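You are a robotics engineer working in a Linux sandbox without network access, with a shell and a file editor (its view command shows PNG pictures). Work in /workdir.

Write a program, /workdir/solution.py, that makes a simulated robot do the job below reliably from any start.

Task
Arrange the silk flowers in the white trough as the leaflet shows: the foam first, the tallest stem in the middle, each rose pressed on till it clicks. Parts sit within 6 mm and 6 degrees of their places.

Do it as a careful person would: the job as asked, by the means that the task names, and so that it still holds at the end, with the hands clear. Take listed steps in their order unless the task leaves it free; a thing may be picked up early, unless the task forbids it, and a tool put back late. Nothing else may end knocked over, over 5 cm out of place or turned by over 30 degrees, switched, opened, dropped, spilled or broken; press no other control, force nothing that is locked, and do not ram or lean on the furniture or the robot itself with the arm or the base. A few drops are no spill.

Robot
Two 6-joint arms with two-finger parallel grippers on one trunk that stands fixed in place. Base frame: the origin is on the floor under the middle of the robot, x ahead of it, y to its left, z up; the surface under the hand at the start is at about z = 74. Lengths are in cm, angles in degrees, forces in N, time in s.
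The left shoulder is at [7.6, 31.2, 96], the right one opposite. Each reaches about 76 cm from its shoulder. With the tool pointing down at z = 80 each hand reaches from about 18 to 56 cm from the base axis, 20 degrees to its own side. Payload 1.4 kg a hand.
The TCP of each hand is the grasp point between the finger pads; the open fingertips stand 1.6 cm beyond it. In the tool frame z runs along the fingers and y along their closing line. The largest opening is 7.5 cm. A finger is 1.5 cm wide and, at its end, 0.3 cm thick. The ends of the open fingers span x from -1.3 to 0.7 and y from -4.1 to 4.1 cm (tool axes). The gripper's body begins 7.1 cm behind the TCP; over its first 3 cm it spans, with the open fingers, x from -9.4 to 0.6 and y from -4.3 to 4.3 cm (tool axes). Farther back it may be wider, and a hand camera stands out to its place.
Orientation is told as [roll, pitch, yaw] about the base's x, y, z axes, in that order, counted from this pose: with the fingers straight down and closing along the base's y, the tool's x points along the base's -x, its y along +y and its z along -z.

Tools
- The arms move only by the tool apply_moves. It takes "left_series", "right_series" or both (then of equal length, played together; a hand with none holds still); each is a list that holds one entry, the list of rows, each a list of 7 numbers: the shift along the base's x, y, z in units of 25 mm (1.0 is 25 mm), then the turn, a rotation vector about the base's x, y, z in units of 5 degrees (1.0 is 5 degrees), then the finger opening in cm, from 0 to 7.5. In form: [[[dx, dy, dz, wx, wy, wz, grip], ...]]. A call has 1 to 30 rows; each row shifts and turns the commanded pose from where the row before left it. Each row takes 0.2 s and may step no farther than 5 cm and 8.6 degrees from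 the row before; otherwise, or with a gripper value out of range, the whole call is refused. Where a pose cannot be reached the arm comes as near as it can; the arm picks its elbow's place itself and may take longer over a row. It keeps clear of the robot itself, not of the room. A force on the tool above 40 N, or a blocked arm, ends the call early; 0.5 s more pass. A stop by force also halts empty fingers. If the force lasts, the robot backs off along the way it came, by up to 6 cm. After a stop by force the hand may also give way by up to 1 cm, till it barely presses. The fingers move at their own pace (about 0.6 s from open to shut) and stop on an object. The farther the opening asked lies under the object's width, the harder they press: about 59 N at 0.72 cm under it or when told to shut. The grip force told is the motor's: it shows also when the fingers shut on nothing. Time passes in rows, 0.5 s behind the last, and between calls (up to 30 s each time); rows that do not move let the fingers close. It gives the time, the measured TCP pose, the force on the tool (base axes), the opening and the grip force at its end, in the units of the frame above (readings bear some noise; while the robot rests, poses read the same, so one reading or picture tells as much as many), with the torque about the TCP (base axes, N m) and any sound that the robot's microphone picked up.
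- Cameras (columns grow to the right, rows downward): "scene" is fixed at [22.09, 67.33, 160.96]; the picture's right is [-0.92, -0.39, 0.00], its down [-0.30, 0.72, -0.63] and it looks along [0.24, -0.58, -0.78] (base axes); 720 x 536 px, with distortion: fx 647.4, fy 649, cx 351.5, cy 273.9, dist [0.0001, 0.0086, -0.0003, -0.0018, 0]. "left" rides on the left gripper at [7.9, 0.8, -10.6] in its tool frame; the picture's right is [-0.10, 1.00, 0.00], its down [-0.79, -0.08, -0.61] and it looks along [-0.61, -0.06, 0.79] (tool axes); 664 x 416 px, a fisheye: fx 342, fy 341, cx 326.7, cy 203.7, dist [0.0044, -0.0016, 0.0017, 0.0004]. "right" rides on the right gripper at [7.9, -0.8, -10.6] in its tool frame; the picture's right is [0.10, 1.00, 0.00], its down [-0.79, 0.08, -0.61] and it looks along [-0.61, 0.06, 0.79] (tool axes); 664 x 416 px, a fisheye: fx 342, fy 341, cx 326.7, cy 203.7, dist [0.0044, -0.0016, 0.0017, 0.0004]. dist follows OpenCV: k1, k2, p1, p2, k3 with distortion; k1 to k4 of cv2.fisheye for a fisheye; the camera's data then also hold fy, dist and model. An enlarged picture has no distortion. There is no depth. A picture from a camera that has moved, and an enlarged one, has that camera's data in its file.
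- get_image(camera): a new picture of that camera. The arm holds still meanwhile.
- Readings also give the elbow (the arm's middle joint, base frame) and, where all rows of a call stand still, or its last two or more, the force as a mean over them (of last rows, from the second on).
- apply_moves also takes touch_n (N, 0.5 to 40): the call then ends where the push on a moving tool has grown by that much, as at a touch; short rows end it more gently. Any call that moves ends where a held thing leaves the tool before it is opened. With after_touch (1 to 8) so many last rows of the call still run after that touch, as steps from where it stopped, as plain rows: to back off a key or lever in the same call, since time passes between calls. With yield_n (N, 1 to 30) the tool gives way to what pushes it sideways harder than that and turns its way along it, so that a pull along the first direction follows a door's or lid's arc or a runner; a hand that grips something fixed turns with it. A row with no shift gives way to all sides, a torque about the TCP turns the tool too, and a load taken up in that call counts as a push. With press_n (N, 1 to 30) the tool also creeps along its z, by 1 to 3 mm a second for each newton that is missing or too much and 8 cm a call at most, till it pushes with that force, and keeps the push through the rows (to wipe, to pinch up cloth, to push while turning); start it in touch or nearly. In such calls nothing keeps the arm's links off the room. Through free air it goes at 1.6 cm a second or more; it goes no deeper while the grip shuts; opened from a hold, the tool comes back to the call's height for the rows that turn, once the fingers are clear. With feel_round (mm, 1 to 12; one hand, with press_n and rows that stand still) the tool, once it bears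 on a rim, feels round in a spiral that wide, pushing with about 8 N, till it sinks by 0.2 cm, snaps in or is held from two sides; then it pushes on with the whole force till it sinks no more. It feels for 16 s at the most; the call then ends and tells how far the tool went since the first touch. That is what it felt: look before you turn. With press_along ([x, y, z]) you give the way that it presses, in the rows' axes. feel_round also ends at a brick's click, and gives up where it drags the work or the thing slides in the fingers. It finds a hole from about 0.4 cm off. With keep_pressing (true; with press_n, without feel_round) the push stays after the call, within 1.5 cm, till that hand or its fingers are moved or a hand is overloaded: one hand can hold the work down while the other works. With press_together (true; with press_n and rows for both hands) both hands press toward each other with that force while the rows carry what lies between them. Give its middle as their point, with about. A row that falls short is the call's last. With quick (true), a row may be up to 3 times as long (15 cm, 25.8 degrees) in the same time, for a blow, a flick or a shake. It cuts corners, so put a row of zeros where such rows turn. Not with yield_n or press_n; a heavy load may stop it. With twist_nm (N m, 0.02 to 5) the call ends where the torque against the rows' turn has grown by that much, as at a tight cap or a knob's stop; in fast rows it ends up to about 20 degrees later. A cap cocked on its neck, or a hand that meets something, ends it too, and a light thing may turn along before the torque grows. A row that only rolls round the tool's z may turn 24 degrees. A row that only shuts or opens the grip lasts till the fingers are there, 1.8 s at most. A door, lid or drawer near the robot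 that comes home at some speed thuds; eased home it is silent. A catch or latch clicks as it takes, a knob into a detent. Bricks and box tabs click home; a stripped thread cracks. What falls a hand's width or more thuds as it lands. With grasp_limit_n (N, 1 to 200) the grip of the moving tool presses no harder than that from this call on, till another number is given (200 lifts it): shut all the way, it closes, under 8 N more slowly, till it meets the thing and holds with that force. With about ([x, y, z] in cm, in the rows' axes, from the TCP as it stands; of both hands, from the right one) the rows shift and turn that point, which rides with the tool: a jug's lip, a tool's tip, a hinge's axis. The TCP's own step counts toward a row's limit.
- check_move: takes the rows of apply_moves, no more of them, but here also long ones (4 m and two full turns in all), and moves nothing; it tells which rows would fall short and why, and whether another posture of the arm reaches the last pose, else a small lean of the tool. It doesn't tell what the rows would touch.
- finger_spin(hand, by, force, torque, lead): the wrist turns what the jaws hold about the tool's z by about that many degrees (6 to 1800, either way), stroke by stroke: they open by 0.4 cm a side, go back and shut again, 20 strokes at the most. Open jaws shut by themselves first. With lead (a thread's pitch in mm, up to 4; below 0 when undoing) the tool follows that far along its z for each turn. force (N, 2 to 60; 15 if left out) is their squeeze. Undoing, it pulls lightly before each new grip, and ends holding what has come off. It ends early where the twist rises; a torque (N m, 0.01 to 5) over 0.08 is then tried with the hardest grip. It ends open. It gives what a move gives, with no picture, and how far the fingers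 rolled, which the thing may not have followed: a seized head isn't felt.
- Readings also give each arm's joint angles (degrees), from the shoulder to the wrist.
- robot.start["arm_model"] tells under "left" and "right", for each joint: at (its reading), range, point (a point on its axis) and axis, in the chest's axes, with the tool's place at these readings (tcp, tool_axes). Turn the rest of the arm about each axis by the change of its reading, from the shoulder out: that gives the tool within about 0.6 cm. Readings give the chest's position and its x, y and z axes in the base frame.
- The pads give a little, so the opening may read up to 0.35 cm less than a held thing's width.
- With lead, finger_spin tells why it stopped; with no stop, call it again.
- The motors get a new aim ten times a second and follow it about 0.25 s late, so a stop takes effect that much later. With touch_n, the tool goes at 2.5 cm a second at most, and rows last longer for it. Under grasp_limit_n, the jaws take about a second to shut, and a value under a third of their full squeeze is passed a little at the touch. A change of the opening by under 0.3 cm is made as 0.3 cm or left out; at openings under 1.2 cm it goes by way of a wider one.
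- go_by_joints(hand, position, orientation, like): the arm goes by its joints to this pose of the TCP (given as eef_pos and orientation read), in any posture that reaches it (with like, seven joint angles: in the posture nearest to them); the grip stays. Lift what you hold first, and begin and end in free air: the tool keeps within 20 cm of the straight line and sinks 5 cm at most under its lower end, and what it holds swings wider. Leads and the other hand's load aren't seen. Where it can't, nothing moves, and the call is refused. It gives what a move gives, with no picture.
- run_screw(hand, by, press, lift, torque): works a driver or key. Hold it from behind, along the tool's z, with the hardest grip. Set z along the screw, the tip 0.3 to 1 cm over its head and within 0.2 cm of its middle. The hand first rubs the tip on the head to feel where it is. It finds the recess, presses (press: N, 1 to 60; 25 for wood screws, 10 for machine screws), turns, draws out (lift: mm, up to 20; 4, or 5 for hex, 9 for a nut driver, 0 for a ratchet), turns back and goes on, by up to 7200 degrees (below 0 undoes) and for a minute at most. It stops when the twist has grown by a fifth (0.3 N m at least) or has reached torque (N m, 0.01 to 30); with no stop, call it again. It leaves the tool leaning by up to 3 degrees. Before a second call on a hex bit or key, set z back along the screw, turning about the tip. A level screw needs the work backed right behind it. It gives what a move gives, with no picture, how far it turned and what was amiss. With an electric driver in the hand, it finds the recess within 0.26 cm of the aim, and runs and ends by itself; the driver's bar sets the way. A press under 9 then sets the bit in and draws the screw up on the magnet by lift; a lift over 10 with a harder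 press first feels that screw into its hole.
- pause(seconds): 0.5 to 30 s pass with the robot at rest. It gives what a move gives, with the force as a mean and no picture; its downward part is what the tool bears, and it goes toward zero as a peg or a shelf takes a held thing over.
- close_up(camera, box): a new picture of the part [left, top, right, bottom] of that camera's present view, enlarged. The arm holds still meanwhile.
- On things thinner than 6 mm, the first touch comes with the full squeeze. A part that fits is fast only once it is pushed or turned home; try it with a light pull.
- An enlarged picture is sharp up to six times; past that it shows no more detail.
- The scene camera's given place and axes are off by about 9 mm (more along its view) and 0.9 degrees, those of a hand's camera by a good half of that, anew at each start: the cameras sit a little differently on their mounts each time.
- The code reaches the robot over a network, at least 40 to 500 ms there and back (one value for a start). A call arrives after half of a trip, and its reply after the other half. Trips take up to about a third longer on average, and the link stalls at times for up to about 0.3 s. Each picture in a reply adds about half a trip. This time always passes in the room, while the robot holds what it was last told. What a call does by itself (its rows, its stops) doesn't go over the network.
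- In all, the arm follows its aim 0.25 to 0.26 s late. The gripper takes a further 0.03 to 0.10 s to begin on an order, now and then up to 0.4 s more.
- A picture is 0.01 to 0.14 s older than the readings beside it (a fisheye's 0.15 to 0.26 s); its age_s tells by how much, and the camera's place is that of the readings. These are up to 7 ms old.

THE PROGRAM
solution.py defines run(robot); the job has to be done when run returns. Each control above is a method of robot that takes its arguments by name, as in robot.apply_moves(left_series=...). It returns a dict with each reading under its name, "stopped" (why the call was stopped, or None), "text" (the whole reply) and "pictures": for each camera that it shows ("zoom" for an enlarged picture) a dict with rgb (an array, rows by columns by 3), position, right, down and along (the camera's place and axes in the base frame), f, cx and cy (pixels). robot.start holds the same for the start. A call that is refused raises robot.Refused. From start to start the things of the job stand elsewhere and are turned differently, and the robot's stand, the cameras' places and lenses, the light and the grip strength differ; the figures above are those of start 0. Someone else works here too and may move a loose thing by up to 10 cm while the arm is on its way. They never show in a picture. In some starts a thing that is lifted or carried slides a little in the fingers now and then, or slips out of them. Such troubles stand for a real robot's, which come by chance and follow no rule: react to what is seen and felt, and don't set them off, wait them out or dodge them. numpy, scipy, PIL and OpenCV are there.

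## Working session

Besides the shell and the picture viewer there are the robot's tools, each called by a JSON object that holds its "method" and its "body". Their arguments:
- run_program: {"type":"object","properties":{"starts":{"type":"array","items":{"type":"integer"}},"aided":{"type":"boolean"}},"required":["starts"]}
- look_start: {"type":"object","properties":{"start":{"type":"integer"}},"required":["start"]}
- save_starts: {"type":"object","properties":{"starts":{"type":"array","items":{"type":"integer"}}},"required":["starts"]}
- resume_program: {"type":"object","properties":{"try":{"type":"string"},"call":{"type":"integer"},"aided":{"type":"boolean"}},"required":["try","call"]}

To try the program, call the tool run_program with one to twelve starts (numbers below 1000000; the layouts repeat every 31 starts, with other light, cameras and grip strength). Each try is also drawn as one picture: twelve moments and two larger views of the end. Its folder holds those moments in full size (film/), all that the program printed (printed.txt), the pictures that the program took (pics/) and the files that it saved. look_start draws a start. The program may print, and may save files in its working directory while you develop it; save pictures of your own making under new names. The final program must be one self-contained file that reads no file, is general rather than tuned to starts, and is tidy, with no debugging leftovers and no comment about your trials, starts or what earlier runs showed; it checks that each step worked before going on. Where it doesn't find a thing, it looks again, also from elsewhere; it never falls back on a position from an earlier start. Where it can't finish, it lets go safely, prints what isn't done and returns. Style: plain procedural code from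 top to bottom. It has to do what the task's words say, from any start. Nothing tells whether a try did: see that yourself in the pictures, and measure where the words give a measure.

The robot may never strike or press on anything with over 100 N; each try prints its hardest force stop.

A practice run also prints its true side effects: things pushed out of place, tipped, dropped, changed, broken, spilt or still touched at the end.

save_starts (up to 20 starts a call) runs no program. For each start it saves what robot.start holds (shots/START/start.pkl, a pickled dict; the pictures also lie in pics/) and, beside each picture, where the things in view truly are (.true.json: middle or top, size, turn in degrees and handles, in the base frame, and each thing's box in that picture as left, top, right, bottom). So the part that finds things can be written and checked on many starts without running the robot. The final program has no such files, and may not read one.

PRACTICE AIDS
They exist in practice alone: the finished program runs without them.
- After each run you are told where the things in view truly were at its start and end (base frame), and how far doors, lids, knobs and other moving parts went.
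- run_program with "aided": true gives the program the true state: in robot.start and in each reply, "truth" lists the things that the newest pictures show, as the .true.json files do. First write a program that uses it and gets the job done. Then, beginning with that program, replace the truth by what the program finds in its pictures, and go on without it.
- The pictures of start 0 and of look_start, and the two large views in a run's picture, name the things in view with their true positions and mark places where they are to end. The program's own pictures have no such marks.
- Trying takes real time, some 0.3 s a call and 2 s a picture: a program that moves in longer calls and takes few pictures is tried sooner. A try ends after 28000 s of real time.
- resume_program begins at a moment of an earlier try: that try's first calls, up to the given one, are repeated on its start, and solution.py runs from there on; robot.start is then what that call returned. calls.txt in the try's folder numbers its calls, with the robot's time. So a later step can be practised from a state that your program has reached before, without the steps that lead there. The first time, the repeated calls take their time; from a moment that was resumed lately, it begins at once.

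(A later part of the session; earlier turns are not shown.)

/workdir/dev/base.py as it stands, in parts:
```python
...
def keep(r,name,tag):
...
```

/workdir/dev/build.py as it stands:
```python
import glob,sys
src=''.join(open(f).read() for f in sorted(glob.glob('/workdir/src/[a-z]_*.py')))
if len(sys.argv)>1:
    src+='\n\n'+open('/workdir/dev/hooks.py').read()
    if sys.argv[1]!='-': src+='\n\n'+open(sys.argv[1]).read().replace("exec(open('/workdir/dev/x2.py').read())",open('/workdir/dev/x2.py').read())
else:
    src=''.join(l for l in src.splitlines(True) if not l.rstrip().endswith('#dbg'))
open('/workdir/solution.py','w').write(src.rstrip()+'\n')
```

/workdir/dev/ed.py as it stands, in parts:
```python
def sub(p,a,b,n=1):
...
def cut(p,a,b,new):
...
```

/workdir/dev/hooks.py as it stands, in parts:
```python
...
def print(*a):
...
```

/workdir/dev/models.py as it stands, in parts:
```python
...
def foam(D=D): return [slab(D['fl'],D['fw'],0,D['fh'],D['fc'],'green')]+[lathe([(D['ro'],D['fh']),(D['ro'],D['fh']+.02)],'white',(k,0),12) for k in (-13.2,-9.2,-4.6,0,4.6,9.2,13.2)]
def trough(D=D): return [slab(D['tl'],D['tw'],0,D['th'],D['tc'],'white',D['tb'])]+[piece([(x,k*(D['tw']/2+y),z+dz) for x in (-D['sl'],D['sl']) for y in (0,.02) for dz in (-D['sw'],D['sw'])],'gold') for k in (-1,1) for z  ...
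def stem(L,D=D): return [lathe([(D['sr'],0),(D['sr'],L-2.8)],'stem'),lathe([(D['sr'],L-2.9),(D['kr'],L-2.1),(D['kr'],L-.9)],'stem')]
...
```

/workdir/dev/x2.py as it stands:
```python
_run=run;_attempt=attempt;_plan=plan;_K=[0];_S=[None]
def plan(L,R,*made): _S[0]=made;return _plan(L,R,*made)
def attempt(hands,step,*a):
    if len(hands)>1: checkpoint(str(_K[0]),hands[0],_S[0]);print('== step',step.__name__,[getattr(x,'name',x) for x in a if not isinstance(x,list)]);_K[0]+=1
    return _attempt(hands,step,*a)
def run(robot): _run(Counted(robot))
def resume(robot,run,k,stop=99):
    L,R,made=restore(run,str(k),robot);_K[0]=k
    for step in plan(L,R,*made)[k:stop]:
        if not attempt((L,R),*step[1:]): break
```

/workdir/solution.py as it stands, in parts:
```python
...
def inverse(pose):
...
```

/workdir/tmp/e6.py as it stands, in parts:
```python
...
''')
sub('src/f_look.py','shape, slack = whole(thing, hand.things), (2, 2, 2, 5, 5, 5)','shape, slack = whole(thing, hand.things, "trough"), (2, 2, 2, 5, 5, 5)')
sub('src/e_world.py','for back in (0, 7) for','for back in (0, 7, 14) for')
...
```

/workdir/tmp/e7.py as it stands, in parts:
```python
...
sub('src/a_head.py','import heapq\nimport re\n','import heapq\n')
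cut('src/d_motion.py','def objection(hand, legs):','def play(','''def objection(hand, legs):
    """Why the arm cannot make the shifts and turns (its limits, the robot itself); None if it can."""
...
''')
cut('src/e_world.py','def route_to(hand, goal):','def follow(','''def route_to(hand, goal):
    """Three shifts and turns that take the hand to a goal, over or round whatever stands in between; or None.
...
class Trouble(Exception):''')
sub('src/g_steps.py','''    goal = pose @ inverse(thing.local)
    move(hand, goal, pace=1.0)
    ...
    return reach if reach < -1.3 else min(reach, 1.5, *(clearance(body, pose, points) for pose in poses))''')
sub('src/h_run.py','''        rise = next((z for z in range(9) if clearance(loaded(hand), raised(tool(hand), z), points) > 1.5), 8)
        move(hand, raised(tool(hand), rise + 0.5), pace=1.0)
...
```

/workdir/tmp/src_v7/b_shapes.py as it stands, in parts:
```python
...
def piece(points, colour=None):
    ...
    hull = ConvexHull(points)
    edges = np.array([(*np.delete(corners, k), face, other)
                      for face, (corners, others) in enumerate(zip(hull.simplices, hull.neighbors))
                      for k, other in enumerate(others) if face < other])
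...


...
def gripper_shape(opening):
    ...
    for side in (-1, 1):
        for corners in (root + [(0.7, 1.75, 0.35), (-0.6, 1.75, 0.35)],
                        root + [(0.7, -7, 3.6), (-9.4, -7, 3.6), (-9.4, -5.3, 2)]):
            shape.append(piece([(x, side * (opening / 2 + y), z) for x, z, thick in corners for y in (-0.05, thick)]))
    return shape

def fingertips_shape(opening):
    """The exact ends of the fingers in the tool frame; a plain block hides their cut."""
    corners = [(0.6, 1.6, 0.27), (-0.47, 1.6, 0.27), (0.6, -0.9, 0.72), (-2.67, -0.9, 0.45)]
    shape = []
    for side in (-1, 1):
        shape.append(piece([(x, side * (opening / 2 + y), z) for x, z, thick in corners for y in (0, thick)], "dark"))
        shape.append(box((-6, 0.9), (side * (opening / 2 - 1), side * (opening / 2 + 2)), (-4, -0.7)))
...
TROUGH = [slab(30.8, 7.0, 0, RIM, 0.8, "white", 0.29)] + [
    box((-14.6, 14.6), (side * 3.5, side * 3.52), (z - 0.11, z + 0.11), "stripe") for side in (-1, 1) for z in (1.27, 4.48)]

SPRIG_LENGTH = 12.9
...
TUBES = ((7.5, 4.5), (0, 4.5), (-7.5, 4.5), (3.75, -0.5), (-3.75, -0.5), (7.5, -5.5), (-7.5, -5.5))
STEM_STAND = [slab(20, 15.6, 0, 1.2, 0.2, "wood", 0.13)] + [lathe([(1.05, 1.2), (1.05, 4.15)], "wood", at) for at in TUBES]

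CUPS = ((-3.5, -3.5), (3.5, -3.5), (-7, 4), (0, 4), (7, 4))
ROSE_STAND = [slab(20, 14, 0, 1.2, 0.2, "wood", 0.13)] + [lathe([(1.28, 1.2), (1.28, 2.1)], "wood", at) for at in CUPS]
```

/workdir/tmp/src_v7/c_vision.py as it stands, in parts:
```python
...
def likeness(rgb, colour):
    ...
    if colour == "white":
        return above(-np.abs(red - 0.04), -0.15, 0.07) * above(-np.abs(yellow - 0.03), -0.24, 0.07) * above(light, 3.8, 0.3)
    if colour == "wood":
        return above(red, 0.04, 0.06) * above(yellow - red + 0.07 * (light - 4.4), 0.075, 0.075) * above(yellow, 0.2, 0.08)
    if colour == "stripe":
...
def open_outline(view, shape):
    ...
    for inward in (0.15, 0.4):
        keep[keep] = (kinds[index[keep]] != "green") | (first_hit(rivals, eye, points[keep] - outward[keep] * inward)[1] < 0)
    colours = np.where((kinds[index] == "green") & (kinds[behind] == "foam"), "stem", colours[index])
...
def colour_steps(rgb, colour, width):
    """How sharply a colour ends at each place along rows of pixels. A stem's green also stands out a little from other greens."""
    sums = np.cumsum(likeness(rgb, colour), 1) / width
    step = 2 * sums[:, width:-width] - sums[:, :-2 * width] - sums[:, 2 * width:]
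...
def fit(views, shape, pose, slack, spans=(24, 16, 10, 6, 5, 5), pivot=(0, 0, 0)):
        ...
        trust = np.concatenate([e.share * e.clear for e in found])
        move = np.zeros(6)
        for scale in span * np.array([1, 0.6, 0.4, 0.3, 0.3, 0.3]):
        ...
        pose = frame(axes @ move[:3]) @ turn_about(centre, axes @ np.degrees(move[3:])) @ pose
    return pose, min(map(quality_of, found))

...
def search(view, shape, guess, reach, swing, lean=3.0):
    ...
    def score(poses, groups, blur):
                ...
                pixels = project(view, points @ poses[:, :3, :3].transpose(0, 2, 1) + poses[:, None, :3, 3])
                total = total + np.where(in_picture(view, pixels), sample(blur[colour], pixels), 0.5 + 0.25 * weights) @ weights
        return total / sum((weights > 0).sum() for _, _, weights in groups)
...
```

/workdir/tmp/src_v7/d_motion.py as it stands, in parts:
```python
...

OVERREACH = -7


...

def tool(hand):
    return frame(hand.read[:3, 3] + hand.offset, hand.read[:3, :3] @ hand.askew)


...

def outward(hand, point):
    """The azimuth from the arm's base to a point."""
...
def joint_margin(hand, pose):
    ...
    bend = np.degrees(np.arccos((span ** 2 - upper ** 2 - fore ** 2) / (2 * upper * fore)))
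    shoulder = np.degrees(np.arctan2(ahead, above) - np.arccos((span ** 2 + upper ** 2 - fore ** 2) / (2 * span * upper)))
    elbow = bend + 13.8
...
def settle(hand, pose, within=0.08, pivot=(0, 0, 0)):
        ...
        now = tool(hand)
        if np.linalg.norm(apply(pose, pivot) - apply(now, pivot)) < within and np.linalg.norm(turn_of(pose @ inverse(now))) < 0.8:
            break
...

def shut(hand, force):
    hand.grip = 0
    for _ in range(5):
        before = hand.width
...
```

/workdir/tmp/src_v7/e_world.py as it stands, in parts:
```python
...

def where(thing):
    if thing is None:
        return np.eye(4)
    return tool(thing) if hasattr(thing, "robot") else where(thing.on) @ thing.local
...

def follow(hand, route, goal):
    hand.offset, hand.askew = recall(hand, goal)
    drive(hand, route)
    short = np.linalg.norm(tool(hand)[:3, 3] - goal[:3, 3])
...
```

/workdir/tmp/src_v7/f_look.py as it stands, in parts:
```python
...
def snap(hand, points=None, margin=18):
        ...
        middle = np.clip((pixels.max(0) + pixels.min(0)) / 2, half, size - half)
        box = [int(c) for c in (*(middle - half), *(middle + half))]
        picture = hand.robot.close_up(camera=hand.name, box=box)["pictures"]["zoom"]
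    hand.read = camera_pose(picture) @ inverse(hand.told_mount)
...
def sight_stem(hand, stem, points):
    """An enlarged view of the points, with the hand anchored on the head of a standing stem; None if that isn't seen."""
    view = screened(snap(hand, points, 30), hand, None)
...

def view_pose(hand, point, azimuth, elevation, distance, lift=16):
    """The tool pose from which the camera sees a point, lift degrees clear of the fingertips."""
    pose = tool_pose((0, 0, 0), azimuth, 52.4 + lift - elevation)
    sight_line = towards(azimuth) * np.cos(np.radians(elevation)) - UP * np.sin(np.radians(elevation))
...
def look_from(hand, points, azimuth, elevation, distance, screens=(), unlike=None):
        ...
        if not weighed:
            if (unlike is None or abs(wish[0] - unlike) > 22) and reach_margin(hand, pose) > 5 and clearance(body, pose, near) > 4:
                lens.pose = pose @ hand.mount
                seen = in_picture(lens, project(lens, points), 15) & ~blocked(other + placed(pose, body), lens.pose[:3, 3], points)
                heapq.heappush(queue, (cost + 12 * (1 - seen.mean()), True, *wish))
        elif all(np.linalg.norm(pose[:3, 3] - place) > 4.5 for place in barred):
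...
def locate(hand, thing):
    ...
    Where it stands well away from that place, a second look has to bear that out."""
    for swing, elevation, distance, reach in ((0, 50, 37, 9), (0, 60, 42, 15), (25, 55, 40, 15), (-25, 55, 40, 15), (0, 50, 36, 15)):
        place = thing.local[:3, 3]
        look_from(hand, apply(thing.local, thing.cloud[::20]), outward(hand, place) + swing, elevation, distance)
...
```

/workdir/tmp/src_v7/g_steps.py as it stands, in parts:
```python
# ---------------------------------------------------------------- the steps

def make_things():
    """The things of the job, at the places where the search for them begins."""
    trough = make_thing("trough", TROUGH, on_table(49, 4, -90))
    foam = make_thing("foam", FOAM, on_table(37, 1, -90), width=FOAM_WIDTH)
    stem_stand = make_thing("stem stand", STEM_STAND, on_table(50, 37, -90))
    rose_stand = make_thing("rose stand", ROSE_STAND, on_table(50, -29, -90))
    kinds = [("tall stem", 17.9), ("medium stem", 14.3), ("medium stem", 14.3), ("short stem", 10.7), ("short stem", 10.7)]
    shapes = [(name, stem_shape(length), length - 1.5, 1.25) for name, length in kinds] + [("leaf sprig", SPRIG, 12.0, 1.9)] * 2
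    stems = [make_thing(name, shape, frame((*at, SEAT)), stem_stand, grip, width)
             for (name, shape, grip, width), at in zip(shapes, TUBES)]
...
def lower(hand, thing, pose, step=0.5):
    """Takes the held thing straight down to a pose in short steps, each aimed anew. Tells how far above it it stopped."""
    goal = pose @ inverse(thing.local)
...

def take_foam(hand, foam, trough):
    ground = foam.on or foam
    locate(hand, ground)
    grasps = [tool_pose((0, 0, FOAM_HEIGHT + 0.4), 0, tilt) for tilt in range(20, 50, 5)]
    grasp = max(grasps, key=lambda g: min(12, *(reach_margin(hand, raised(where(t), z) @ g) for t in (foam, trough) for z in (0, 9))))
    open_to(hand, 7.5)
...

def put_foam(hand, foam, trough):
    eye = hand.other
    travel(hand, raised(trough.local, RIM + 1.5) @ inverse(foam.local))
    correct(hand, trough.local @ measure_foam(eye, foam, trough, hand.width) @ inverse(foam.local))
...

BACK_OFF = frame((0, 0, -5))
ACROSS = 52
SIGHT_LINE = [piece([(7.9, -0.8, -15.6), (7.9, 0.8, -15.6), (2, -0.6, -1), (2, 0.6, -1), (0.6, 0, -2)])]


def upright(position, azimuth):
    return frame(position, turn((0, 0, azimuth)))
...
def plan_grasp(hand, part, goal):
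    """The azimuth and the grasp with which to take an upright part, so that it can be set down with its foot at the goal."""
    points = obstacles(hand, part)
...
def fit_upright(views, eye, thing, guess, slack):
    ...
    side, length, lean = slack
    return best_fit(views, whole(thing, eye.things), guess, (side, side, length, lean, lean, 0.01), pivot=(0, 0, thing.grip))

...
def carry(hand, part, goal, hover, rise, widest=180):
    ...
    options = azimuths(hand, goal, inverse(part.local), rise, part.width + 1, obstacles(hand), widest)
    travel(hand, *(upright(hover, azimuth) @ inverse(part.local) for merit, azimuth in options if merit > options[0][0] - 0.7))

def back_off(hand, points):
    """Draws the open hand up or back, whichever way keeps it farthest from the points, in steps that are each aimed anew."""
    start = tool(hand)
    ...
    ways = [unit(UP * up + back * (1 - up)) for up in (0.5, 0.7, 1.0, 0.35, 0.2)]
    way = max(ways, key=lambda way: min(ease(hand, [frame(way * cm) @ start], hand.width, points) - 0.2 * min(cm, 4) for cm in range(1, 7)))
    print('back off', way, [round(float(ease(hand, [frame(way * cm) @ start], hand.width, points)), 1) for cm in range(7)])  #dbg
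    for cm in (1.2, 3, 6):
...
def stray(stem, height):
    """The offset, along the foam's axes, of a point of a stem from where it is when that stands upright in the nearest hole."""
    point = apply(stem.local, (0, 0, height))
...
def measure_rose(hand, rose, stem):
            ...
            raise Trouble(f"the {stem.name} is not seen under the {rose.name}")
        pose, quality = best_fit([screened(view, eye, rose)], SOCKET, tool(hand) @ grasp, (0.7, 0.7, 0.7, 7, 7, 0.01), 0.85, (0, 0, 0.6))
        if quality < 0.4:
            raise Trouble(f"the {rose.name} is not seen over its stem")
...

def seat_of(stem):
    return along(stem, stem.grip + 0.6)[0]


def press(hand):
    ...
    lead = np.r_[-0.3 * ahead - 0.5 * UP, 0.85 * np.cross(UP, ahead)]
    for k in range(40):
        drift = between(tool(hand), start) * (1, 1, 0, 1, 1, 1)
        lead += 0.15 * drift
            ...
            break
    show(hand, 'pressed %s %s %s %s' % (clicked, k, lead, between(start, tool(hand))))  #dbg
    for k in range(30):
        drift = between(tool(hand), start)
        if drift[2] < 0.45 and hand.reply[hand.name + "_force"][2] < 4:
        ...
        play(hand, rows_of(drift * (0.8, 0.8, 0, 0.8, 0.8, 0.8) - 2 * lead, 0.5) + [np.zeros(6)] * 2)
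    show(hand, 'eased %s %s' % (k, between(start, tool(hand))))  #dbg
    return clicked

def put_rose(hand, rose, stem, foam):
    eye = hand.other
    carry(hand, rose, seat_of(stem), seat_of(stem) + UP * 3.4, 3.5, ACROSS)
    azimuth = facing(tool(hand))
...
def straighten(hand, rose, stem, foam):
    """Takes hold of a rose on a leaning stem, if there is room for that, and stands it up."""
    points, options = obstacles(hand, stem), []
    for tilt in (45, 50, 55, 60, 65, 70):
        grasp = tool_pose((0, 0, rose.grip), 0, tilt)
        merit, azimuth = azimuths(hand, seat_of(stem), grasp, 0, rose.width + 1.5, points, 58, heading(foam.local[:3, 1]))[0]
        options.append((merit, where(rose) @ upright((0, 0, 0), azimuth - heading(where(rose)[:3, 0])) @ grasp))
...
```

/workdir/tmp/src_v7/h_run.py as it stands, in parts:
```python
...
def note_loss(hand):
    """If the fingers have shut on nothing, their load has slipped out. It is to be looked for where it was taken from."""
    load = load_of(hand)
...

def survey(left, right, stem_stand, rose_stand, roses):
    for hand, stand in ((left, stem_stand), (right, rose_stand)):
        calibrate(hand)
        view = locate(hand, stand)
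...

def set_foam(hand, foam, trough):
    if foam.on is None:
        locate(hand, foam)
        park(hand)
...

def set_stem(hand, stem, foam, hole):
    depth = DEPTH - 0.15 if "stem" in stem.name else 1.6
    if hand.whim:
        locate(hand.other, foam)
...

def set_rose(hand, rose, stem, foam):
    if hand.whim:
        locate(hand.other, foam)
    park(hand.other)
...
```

```bash
cd /workdir && cat > tmp/e8.py <<'E'
import sys,re,glob
sys.path.insert(0,'/workdir/dev')
from ed import sub,cut
# names that shadowed functions
for f in glob.glob('/workdir/src/[d-h]_*.py'):
    s=open(f).read()
    s=s.replace('outward(hand','bearing(hand')
    s=re.sub(r'\balong\((thing|stem|part|rose)',r'on_axis(\1',s)
    open(f,'w').write(s)
B='src/b_shapes.py'
sub(B,'''    edges = np.array([(*np.delete(corners, k), face, other)
                      for face, (corners, others) in enumerate(zip(hull.simplices, hull.neighbors))''','''    edges = np.array([(*np.delete(triangle, k), face, other)
                      for face, (triangle, others) in enumerate(zip(hull.simplices, hull.neighbors))''')
sub(B,'''        for corners in (root + [(0.7, 1.75, 0.35), (-0.6, 1.75, 0.35)],''','''        for profile in (root + [(0.7, 1.75, 0.35), (-0.6, 1.75, 0.35)],''')
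sub(B,'''for x, z, thick in corners for y in (-0.05, thick)''','''for x, z, thick in profile for y in (-0.05, thick)''')
sub(B,'''    corners = [(0.6, 1.6, 0.27)''','''    profile = [(0.6, 1.6, 0.27)''')
sub(B,'''for x, z, thick in corners for y in (0, thick)''','''for x, z, thick in profile for y in (0, thick)''')
sub(B,'''    box((-14.6, 14.6), (side * 3.5, side * 3.52), (z - 0.11, z + 0.11), "stripe") for side in (-1, 1) for z in (1.27, 4.48)]''',
'''    box((-14.6, 14.6), (side * 3.5, side * 3.52), (z - 0.11, z + 0.11), "stripe")
    for side in (-1, 1) for z in (1.27, 4.48)]''')
sub(B,'''STEM_STAND = [slab(20, 15.6, 0, 1.2, 0.2, "wood", 0.13)] + [lathe([(1.05, 1.2), (1.05, 4.15)], "wood", at) for at in TUBES]''',
'''STEM_STAND = [slab(20, 15.6, 0, 1.2, 0.2, "wood", 0.13)] + [
    lathe([(1.05, 1.2), (1.05, 4.15)], "wood", at) for at in TUBES]''')
sub(B,'''ROSE_STAND = [slab(20, 14, 0, 1.2, 0.2, "wood", 0.13)] + [lathe([(1.28, 1.2), (1.28, 2.1)], "wood", at) for at in CUPS]''',
'''ROSE_STAND = [slab(20, 14, 0, 1.2, 0.2, "wood", 0.13)] + [
    lathe([(1.28, 1.2), (1.28, 2.1)], "wood", at) for at in CUPS]''')
C='src/c_vision.py'
sub(C,'''        return above(-np.abs(red - 0.04), -0.15, 0.07) * above(-np.abs(yellow - 0.03), -0.24, 0.07) * above(light, 3.8, 0.3)''',
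'''        grey = above(-np.abs(red - 0.04), -0.15, 0.07) * above(-np.abs(yellow - 0.03), -0.24, 0.07)
        return grey * above(light, 3.8, 0.3)''')
sub(C,'''        return above(red, 0.04, 0.06) * above(yellow - red + 0.07 * (light - 4.4), 0.075, 0.075) * above(yellow, 0.2, 0.08)''',
'''        warm = above(red, 0.04, 0.06) * above(yellow, 0.2, 0.08)
        return warm * above(yellow - red + 0.07 * (light - 4.4), 0.075, 0.075)''')
sub(C,'''        keep[keep] = (kinds[index[keep]] != "green") | (first_hit(rivals, eye, points[keep] - outward[keep] * inward)[1] < 0)''',
'''        alone = first_hit(rivals, eye, points[keep] - outward[keep] * inward)[1] < 0
        keep[keep] = alone | (kinds[index[keep]] != "green")''')
sub(C,'''    """How sharply a colour ends at each place along rows of pixels. A stem's green also stands out a little from other greens."""''',
'''    """How sharply a colour ends at each place along rows of pixels. A stem's green also stands out a
    little from other greens."""''')
sub(C,'''                total = total + np.where(in_picture(view, pixels), sample(blur[colour], pixels), 0.5 + 0.25 * weights) @ weights''',
'''                match = np.where(in_picture(view, pixels), sample(blur[colour], pixels), 0.5 + 0.25 * weights)
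                total = total + match @ weights''')
cut(C,'        move = np.zeros(6)','    return pose, min(map(quality_of','''        change = np.zeros(6)
        for scale in span * np.array([1, 0.6, 0.4, 0.3, 0.3, 0.3]):
            weight = trust / (1 + ((shift - rows @ change) / scale) ** 2) ** 2 / (2 * scale) ** 2
            change = np.linalg.solve(rows.T * weight @ rows + stiffness, rows.T * weight @ shift - stiffness @ total)
        total += change
        pose = frame(axes @ change[:3]) @ turn_about(centre, axes @ np.degrees(change[3:])) @ pose
''')
D='src/d_motion.py'
sub(D,'''    shoulder = np.degrees(np.arctan2(ahead, above) - np.arccos((span ** 2 + upper ** 2 - fore ** 2) / (2 * span * upper)))''',
'''    spread = np.arccos((span ** 2 + upper ** 2 - fore ** 2) / (2 * span * upper))
    shoulder = np.degrees(np.arctan2(ahead, above) - spread)''')
sub(D,'''        if np.linalg.norm(apply(pose, pivot) - apply(now, pivot)) < within and np.linalg.norm(turn_of(pose @ inverse(now))) < 0.8:''',
'''        gap = np.linalg.norm(apply(pose, pivot) - apply(now, pivot))
        if gap < within and np.linalg.norm(turn_of(pose @ inverse(now))) < 0.8:''')
sub(D,'''OVERREACH = -7
''','''OVERREACH = -7  # the joint margin under which an arm is stretched too far to be steered
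''')
sub(D,'''def tool(hand):
''','''def tool(hand):
    """Where the tool truly is, as far as that is known."""
''')
sub(D,'''def shut(hand, force):
''','''def shut(hand, force):
    """Closes the fingers, with that force at most, till they come to rest."""
''')
E_='src/e_world.py'
sub(E_,'''def where(thing):
''','''def where(thing):
    """The pose of a thing or a hand in the base frame."""
''')
sub(E_,'''def follow(hand, route, goal):
''','''def follow(hand, route, goal):
    """Drives along a route and sees that it has led to the goal."""
''')
F='src/f_look.py'
sub(F,'''        box = [int(c) for c in (*(middle - half), *(middle + half))]
        picture = hand.robot.close_up(camera=hand.name, box=box)''','''        window = [int(c) for c in (*(middle - half), *(middle + half))]
        picture = hand.robot.close_up(camera=hand.name, box=window)''')
sub(F,'''def view_pose(hand, point, azimuth, elevation, distance, lift=16):
    """The tool pose from which the camera sees a point, lift degrees clear of the fingertips."""
    pose = tool_pose((0, 0, 0), azimuth, 52.4 + lift - elevation)''','''def view_pose(hand, point, azimuth, elevation, distance):
    """The tool pose from which the camera sees a point, well clear of the fingertips."""
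    pose = tool_pose((0, 0, 0), azimuth, 68.4 - elevation)''')
sub(F,'''    """An enlarged view of the points, with the hand anchored on the head of a standing stem; None if that isn't seen."""''',
'''    """An enlarged view of the points, with the hand anchored on a standing stem's head; None if that isn't seen."""''')
sub(F,'''            if (unlike is None or abs(wish[0] - unlike) > 22) and reach_margin(hand, pose) > 5 and clearance(body, pose, near) > 4:
                lens.pose = pose @ hand.mount
                seen = in_picture(lens, project(lens, points), 15) & ~blocked(other + placed(pose, body), lens.pose[:3, 3], points)
''','''            aside = unlike is None or abs(wish[0] - unlike) > 22
            if aside and reach_margin(hand, pose) > 5 and clearance(body, pose, near) > 4:
                lens.pose = pose @ hand.mount
                seen = in_picture(lens, project(lens, points), 15)
                seen &= ~blocked(other + placed(pose, body), lens.pose[:3, 3], points)
''')
sub(F,'''    for swing, elevation, distance, reach in ((0, 50, 37, 9), (0, 60, 42, 15), (25, 55, 40, 15), (-25, 55, 40, 15), (0, 50, 36, 15)):
''','''    lookouts = (0, 50, 37, 9), (0, 60, 42, 15), (25, 55, 40, 15), (-25, 55, 40, 15), (0, 50, 36, 15)
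    for swing, elevation, distance, reach in lookouts:
''')
G='src/g_steps.py'
cut(G,'    kinds = [("tall stem"','    stems = [make_thing','''    lengths = [("tall stem", 17.9)] + [("medium stem", 14.3)] * 2 + [("short stem", 10.7)] * 2
    shapes = [(name, stem_shape(length), length - 1.5, 1.25) for name, length in lengths]
    shapes += [("leaf sprig", SPRIG, 12.0, 1.9)] * 2
''')
sub(G,'''    """Takes the held thing straight down to a pose in short steps, each aimed anew. Tells how far above it it stopped."""''',
'''    """Takes the held thing straight down to a pose in short steps, each aimed anew. Tells how far short it stopped."""''')
sub(G,'''def take_foam(hand, foam, trough):
    ground = foam.on or foam''','''def take_foam(hand, foam, trough):
    """Lifts the foam by its middle, with a grasp that also reaches the trough."""
    ground = foam.on or foam''')
sub(G,'''    grasp = max(grasps, key=lambda g: min(12, *(reach_margin(hand, raised(where(t), z) @ g) for t in (foam, trough) for z in (0, 9))))''',
'''    places = [raised(where(thing), z) for thing in (foam, trough) for z in (0, 9)]
    grasp = max(grasps, key=lambda grasp: min(12, *(reach_margin(hand, place @ grasp) for place in places)))''')
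sub(G,'''def put_foam(hand, foam, trough):
''','''def put_foam(hand, foam, trough):
    """Lines the held foam up with the trough under the free hand's camera, and lowers it to the trough's floor."""
''')
sub(G,'''    """The azimuth and the grasp with which to take an upright part, so that it can be set down with its foot at the goal."""''',
'''    """The azimuth and the grasp with which to take an upright part, so that its foot can be set down at the goal."""''')
sub(G,'''    return best_fit(views, whole(thing, eye.things), guess, (side, side, length, lean, lean, 0.01), pivot=(0, 0, thing.grip))''',
'''    slack = (side, side, length, lean, lean, 0.01)
    return best_fit(views, whole(thing, eye.things), guess, slack, pivot=(0, 0, thing.grip))''')
sub(G,'''    travel(hand, *(upright(hover, azimuth) @ inverse(part.local) for merit, azimuth in options if merit > options[0][0] - 0.7))''',
'''    good = [azimuth for merit, azimuth in options if merit > options[0][0] - 0.7]
    travel(hand, *(upright(hover, azimuth) @ inverse(part.local) for azimuth in good))''')
sub(G,'''    """Draws the open hand up or back, whichever way keeps it farthest from the points, in steps that are each aimed anew."""''',
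'''    """Draws the open hand up or back in short steps, whichever way keeps it farthest from the points."""''')
sub(G,'''    way = max(ways, key=lambda way: min(ease(hand, [frame(way * cm) @ start], hand.width, points) - 0.2 * min(cm, 4) for cm in range(1, 7)))''',
'''    way = max(ways, key=lambda way: min(ease(hand, [frame(way * cm) @ start], hand.width, points) - 0.2 * min(cm, 4)
                                        for cm in range(1, 7)))''')
sub(G,'''    """The offset, along the foam's axes, of a point of a stem from where it is when that stands upright in the nearest hole."""''',
'''    """How far, along the foam's axes, a point of a stem is from where it would be upright in the nearest hole."""''')
sub(G,'''        pose, quality = best_fit([screened(view, eye, rose)], SOCKET, tool(hand) @ grasp, (0.7, 0.7, 0.7, 7, 7, 0.01), 0.85, (0, 0, 0.6))''',
'''        pose, quality = best_fit([screened(view, eye, rose)], SOCKET, tool(hand) @ grasp,
                                 (0.7, 0.7, 0.7, 7, 7, 0.01), pivot=(0, 0, 0.6))''')
sub(G,'''    points, options = obstacles(hand, stem), []
    for tilt''','''    points, square, options = obstacles(hand, stem), heading(foam.local[:3, 1]), []
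    for tilt''')
sub(G,'''points, 58, heading(foam.local[:3, 1]))[0]''','''points, 58, square)[0]''')
sub(G,'''    for k in range(40):
        drift''','''    for _ in range(40):
        drift''')
sub(G,'''    for k in range(30):
        drift''','''    for _ in range(30):
        drift''')
sub(G,"(clicked, k, lead,","(clicked, _, lead,")
sub(G,"'eased %s %s' % (k,","'eased %s %s' % (_,")
sub(G,'''def put_rose(hand, rose, stem, foam):
''','''def put_rose(hand, rose, stem, foam):
    """Lines the held rose up with a stem's pin under both cameras, and presses it on till it clicks."""
''')
sub(G,'''def on_axis(thing, *heights):
''','''def on_axis(thing, *heights):
    """Points on the axis of a round thing, at heights above its foot."""
''')
sub(G,'''def seat_of(stem):
''','''def seat_of(stem):
    """Where the foot of a rose is when it is home on a stem."""
''')
sub(G,'''BACK_OFF = frame((0, 0, -5))
ACROSS = 52
SIGHT_LINE = [piece([(7.9, -0.8, -15.6), (7.9, 0.8, -15.6), (2, -0.6, -1), (2, 0.6, -1), (0.6, 0, -2)])]


''','')
sub(G,'''# ---------------------------------------------------------------- the steps

''','''# ---------------------------------------------------------------- the steps

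BACK_OFF = frame((0, 0, -5))
ACROSS = 52  # the widest azimuth from which a rose is set on, so that the other hand has room to watch
SIGHT_LINE = [piece([(7.9, -0.8, -15.6), (7.9, 0.8, -15.6), (2, -0.6, -1), (2, 0.6, -1), (0.6, 0, -2)])]


''')
H='src/h_run.py'
sub(H,'''    """If the fingers have shut on nothing, their load has slipped out. It is to be looked for where it was taken from."""''',
'''    """If the fingers have shut on nothing, their load has slipped out; it is then sought where it was taken from."""''')
sub(H,'''def survey(left, right, stem_stand, rose_stand, roses):
''','''def survey(left, right, stem_stand, rose_stand, roses):
    """Finds how the cameras sit, where the two stands are and which rose is which."""
''')
sub(H,'''def set_foam(hand, foam, trough):
''','''def set_foam(hand, foam, trough):
    """Puts the foam into the trough, going on from wherever an earlier try left off."""
''')
sub(H,'''def set_stem(hand, stem, foam, hole):
''','''def set_stem(hand, stem, foam, hole):
    """Takes a stem or sprig to its hole and sees that it is down in it."""
''')
sub(H,'''def set_rose(hand, rose, stem, foam):
''','''def set_rose(hand, rose, stem, foam):
    """Takes a rose to its stem, presses it on and notes how the stem stands then."""
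''')
sub(H,"going on from wherever an earlier try left off.","or does what is left of that.")
E
python3 tmp/e8.py && python3 dev/build.py && awk 'length>120{print FNR": "$0}' solution.py; python3 - <<'E'
import ast,builtins
t=ast.parse(open('/workdir/solution.py').read())
tops=set(dir(builtins))
for n in t.body:
    if isinstance(n,(ast.FunctionDef,ast.ClassDef)): tops.add(n.name)
    elif isinstance(n,(ast.Import,ast.ImportFrom)): tops|={(a.asname or a.name) for a in n.names}
    else: tops|={x.id for x in ast.walk(n) if isinstance(x,ast.Name) and isinstance(x.ctx,ast.Store)}
for f in t.body:
    if isinstance(f,ast.FunctionDef):
        loads={x.id for x in ast.walk(f) if isinstance(x,ast.Name) and isinstance(x.ctx,ast.Load)}
        stores={x.id for x in ast.walk(f) if isinstance(x,ast.Name) and isinstance(x.ctx,ast.Store)}|{x.arg for x in ast.walk(f) if isinstance(x,ast.arg)}|{x.name for x in ast.walk(f) if isinstance(x,(ast.FunctionDef,ast.ExceptHandler))}
        for s in loads-stores-tops: print('undefined',f.name,s)
        for s in (stores-{f.name})&{n.name for n in t.body if isinstance(n,ast.FunctionDef)}: print('shadow',f.name,s)
E
grep -n "view_pose(" solution.py; python3 -c "import solution"; grep -n -A3 "^# ----" solution.py | head -60
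```

```text
919:def view_pose(hand, point, azimuth, elevation, distance):
939:        pose = view_pose(hand, middle, *wish)
16:# ---------------------------------------------------------------- poses (4 x 4 matrices)
17-
18-def unit(v):
19-    return v / (np.linalg.norm(v, axis=-1, keepdims=True) + 1e-12)
--
78:# ---------------------------------------------------------------- shapes (lists of convex pieces)
79-
80-def piece(points, colour=None):
81-    """A convex piece. One with a colour is sought in pictures; any other only hides things and is in the way."""
--
186:# ---------------------------------------------------------------- pictures
187-
188-def project(view, points):
189-    """Pixel places of points; points behind the camera land far outside the picture."""
--
481:# ---------------------------------------------------------------- the arms
482-
483-OVERREACH = -7  # the joint margin under which an arm is stretched too far to be steered
484-
--
645:# ---------------------------------------------------------------- the things and the room between them
646-
647-def cloud_of(shape, pitch):
648-    """Points about pitch cm apart on the edges of a shape."""
--
788:# ---------------------------------------------------------------- looking
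789-
790-def view_of(picture, pose, white):
791-    return SimpleNamespace(rgb=picture["rgb"].astype(np.float32) / white, pose=pose, f=picture["f"],
--
988:# ---------------------------------------------------------------- the steps
989-
990-BACK_OFF = frame((0, 0, -5))
991-ACROSS = 52  # the widest azimuth from which a rose is set on, so that the other hand has room to watch
--
1411:# ---------------------------------------------------------------- the job
1412-
1413-def load_of(hand):
1414-    return next((t for t in hand.things if t.on is hand), None)
```

```bash
cd /workdir && python3 dev/build.py dev/x2.py && df -h /workdir | tail -1 && du -sh runs
```

```text
/dev/vda        252G   21G   62G  25% /
19G	runs
```

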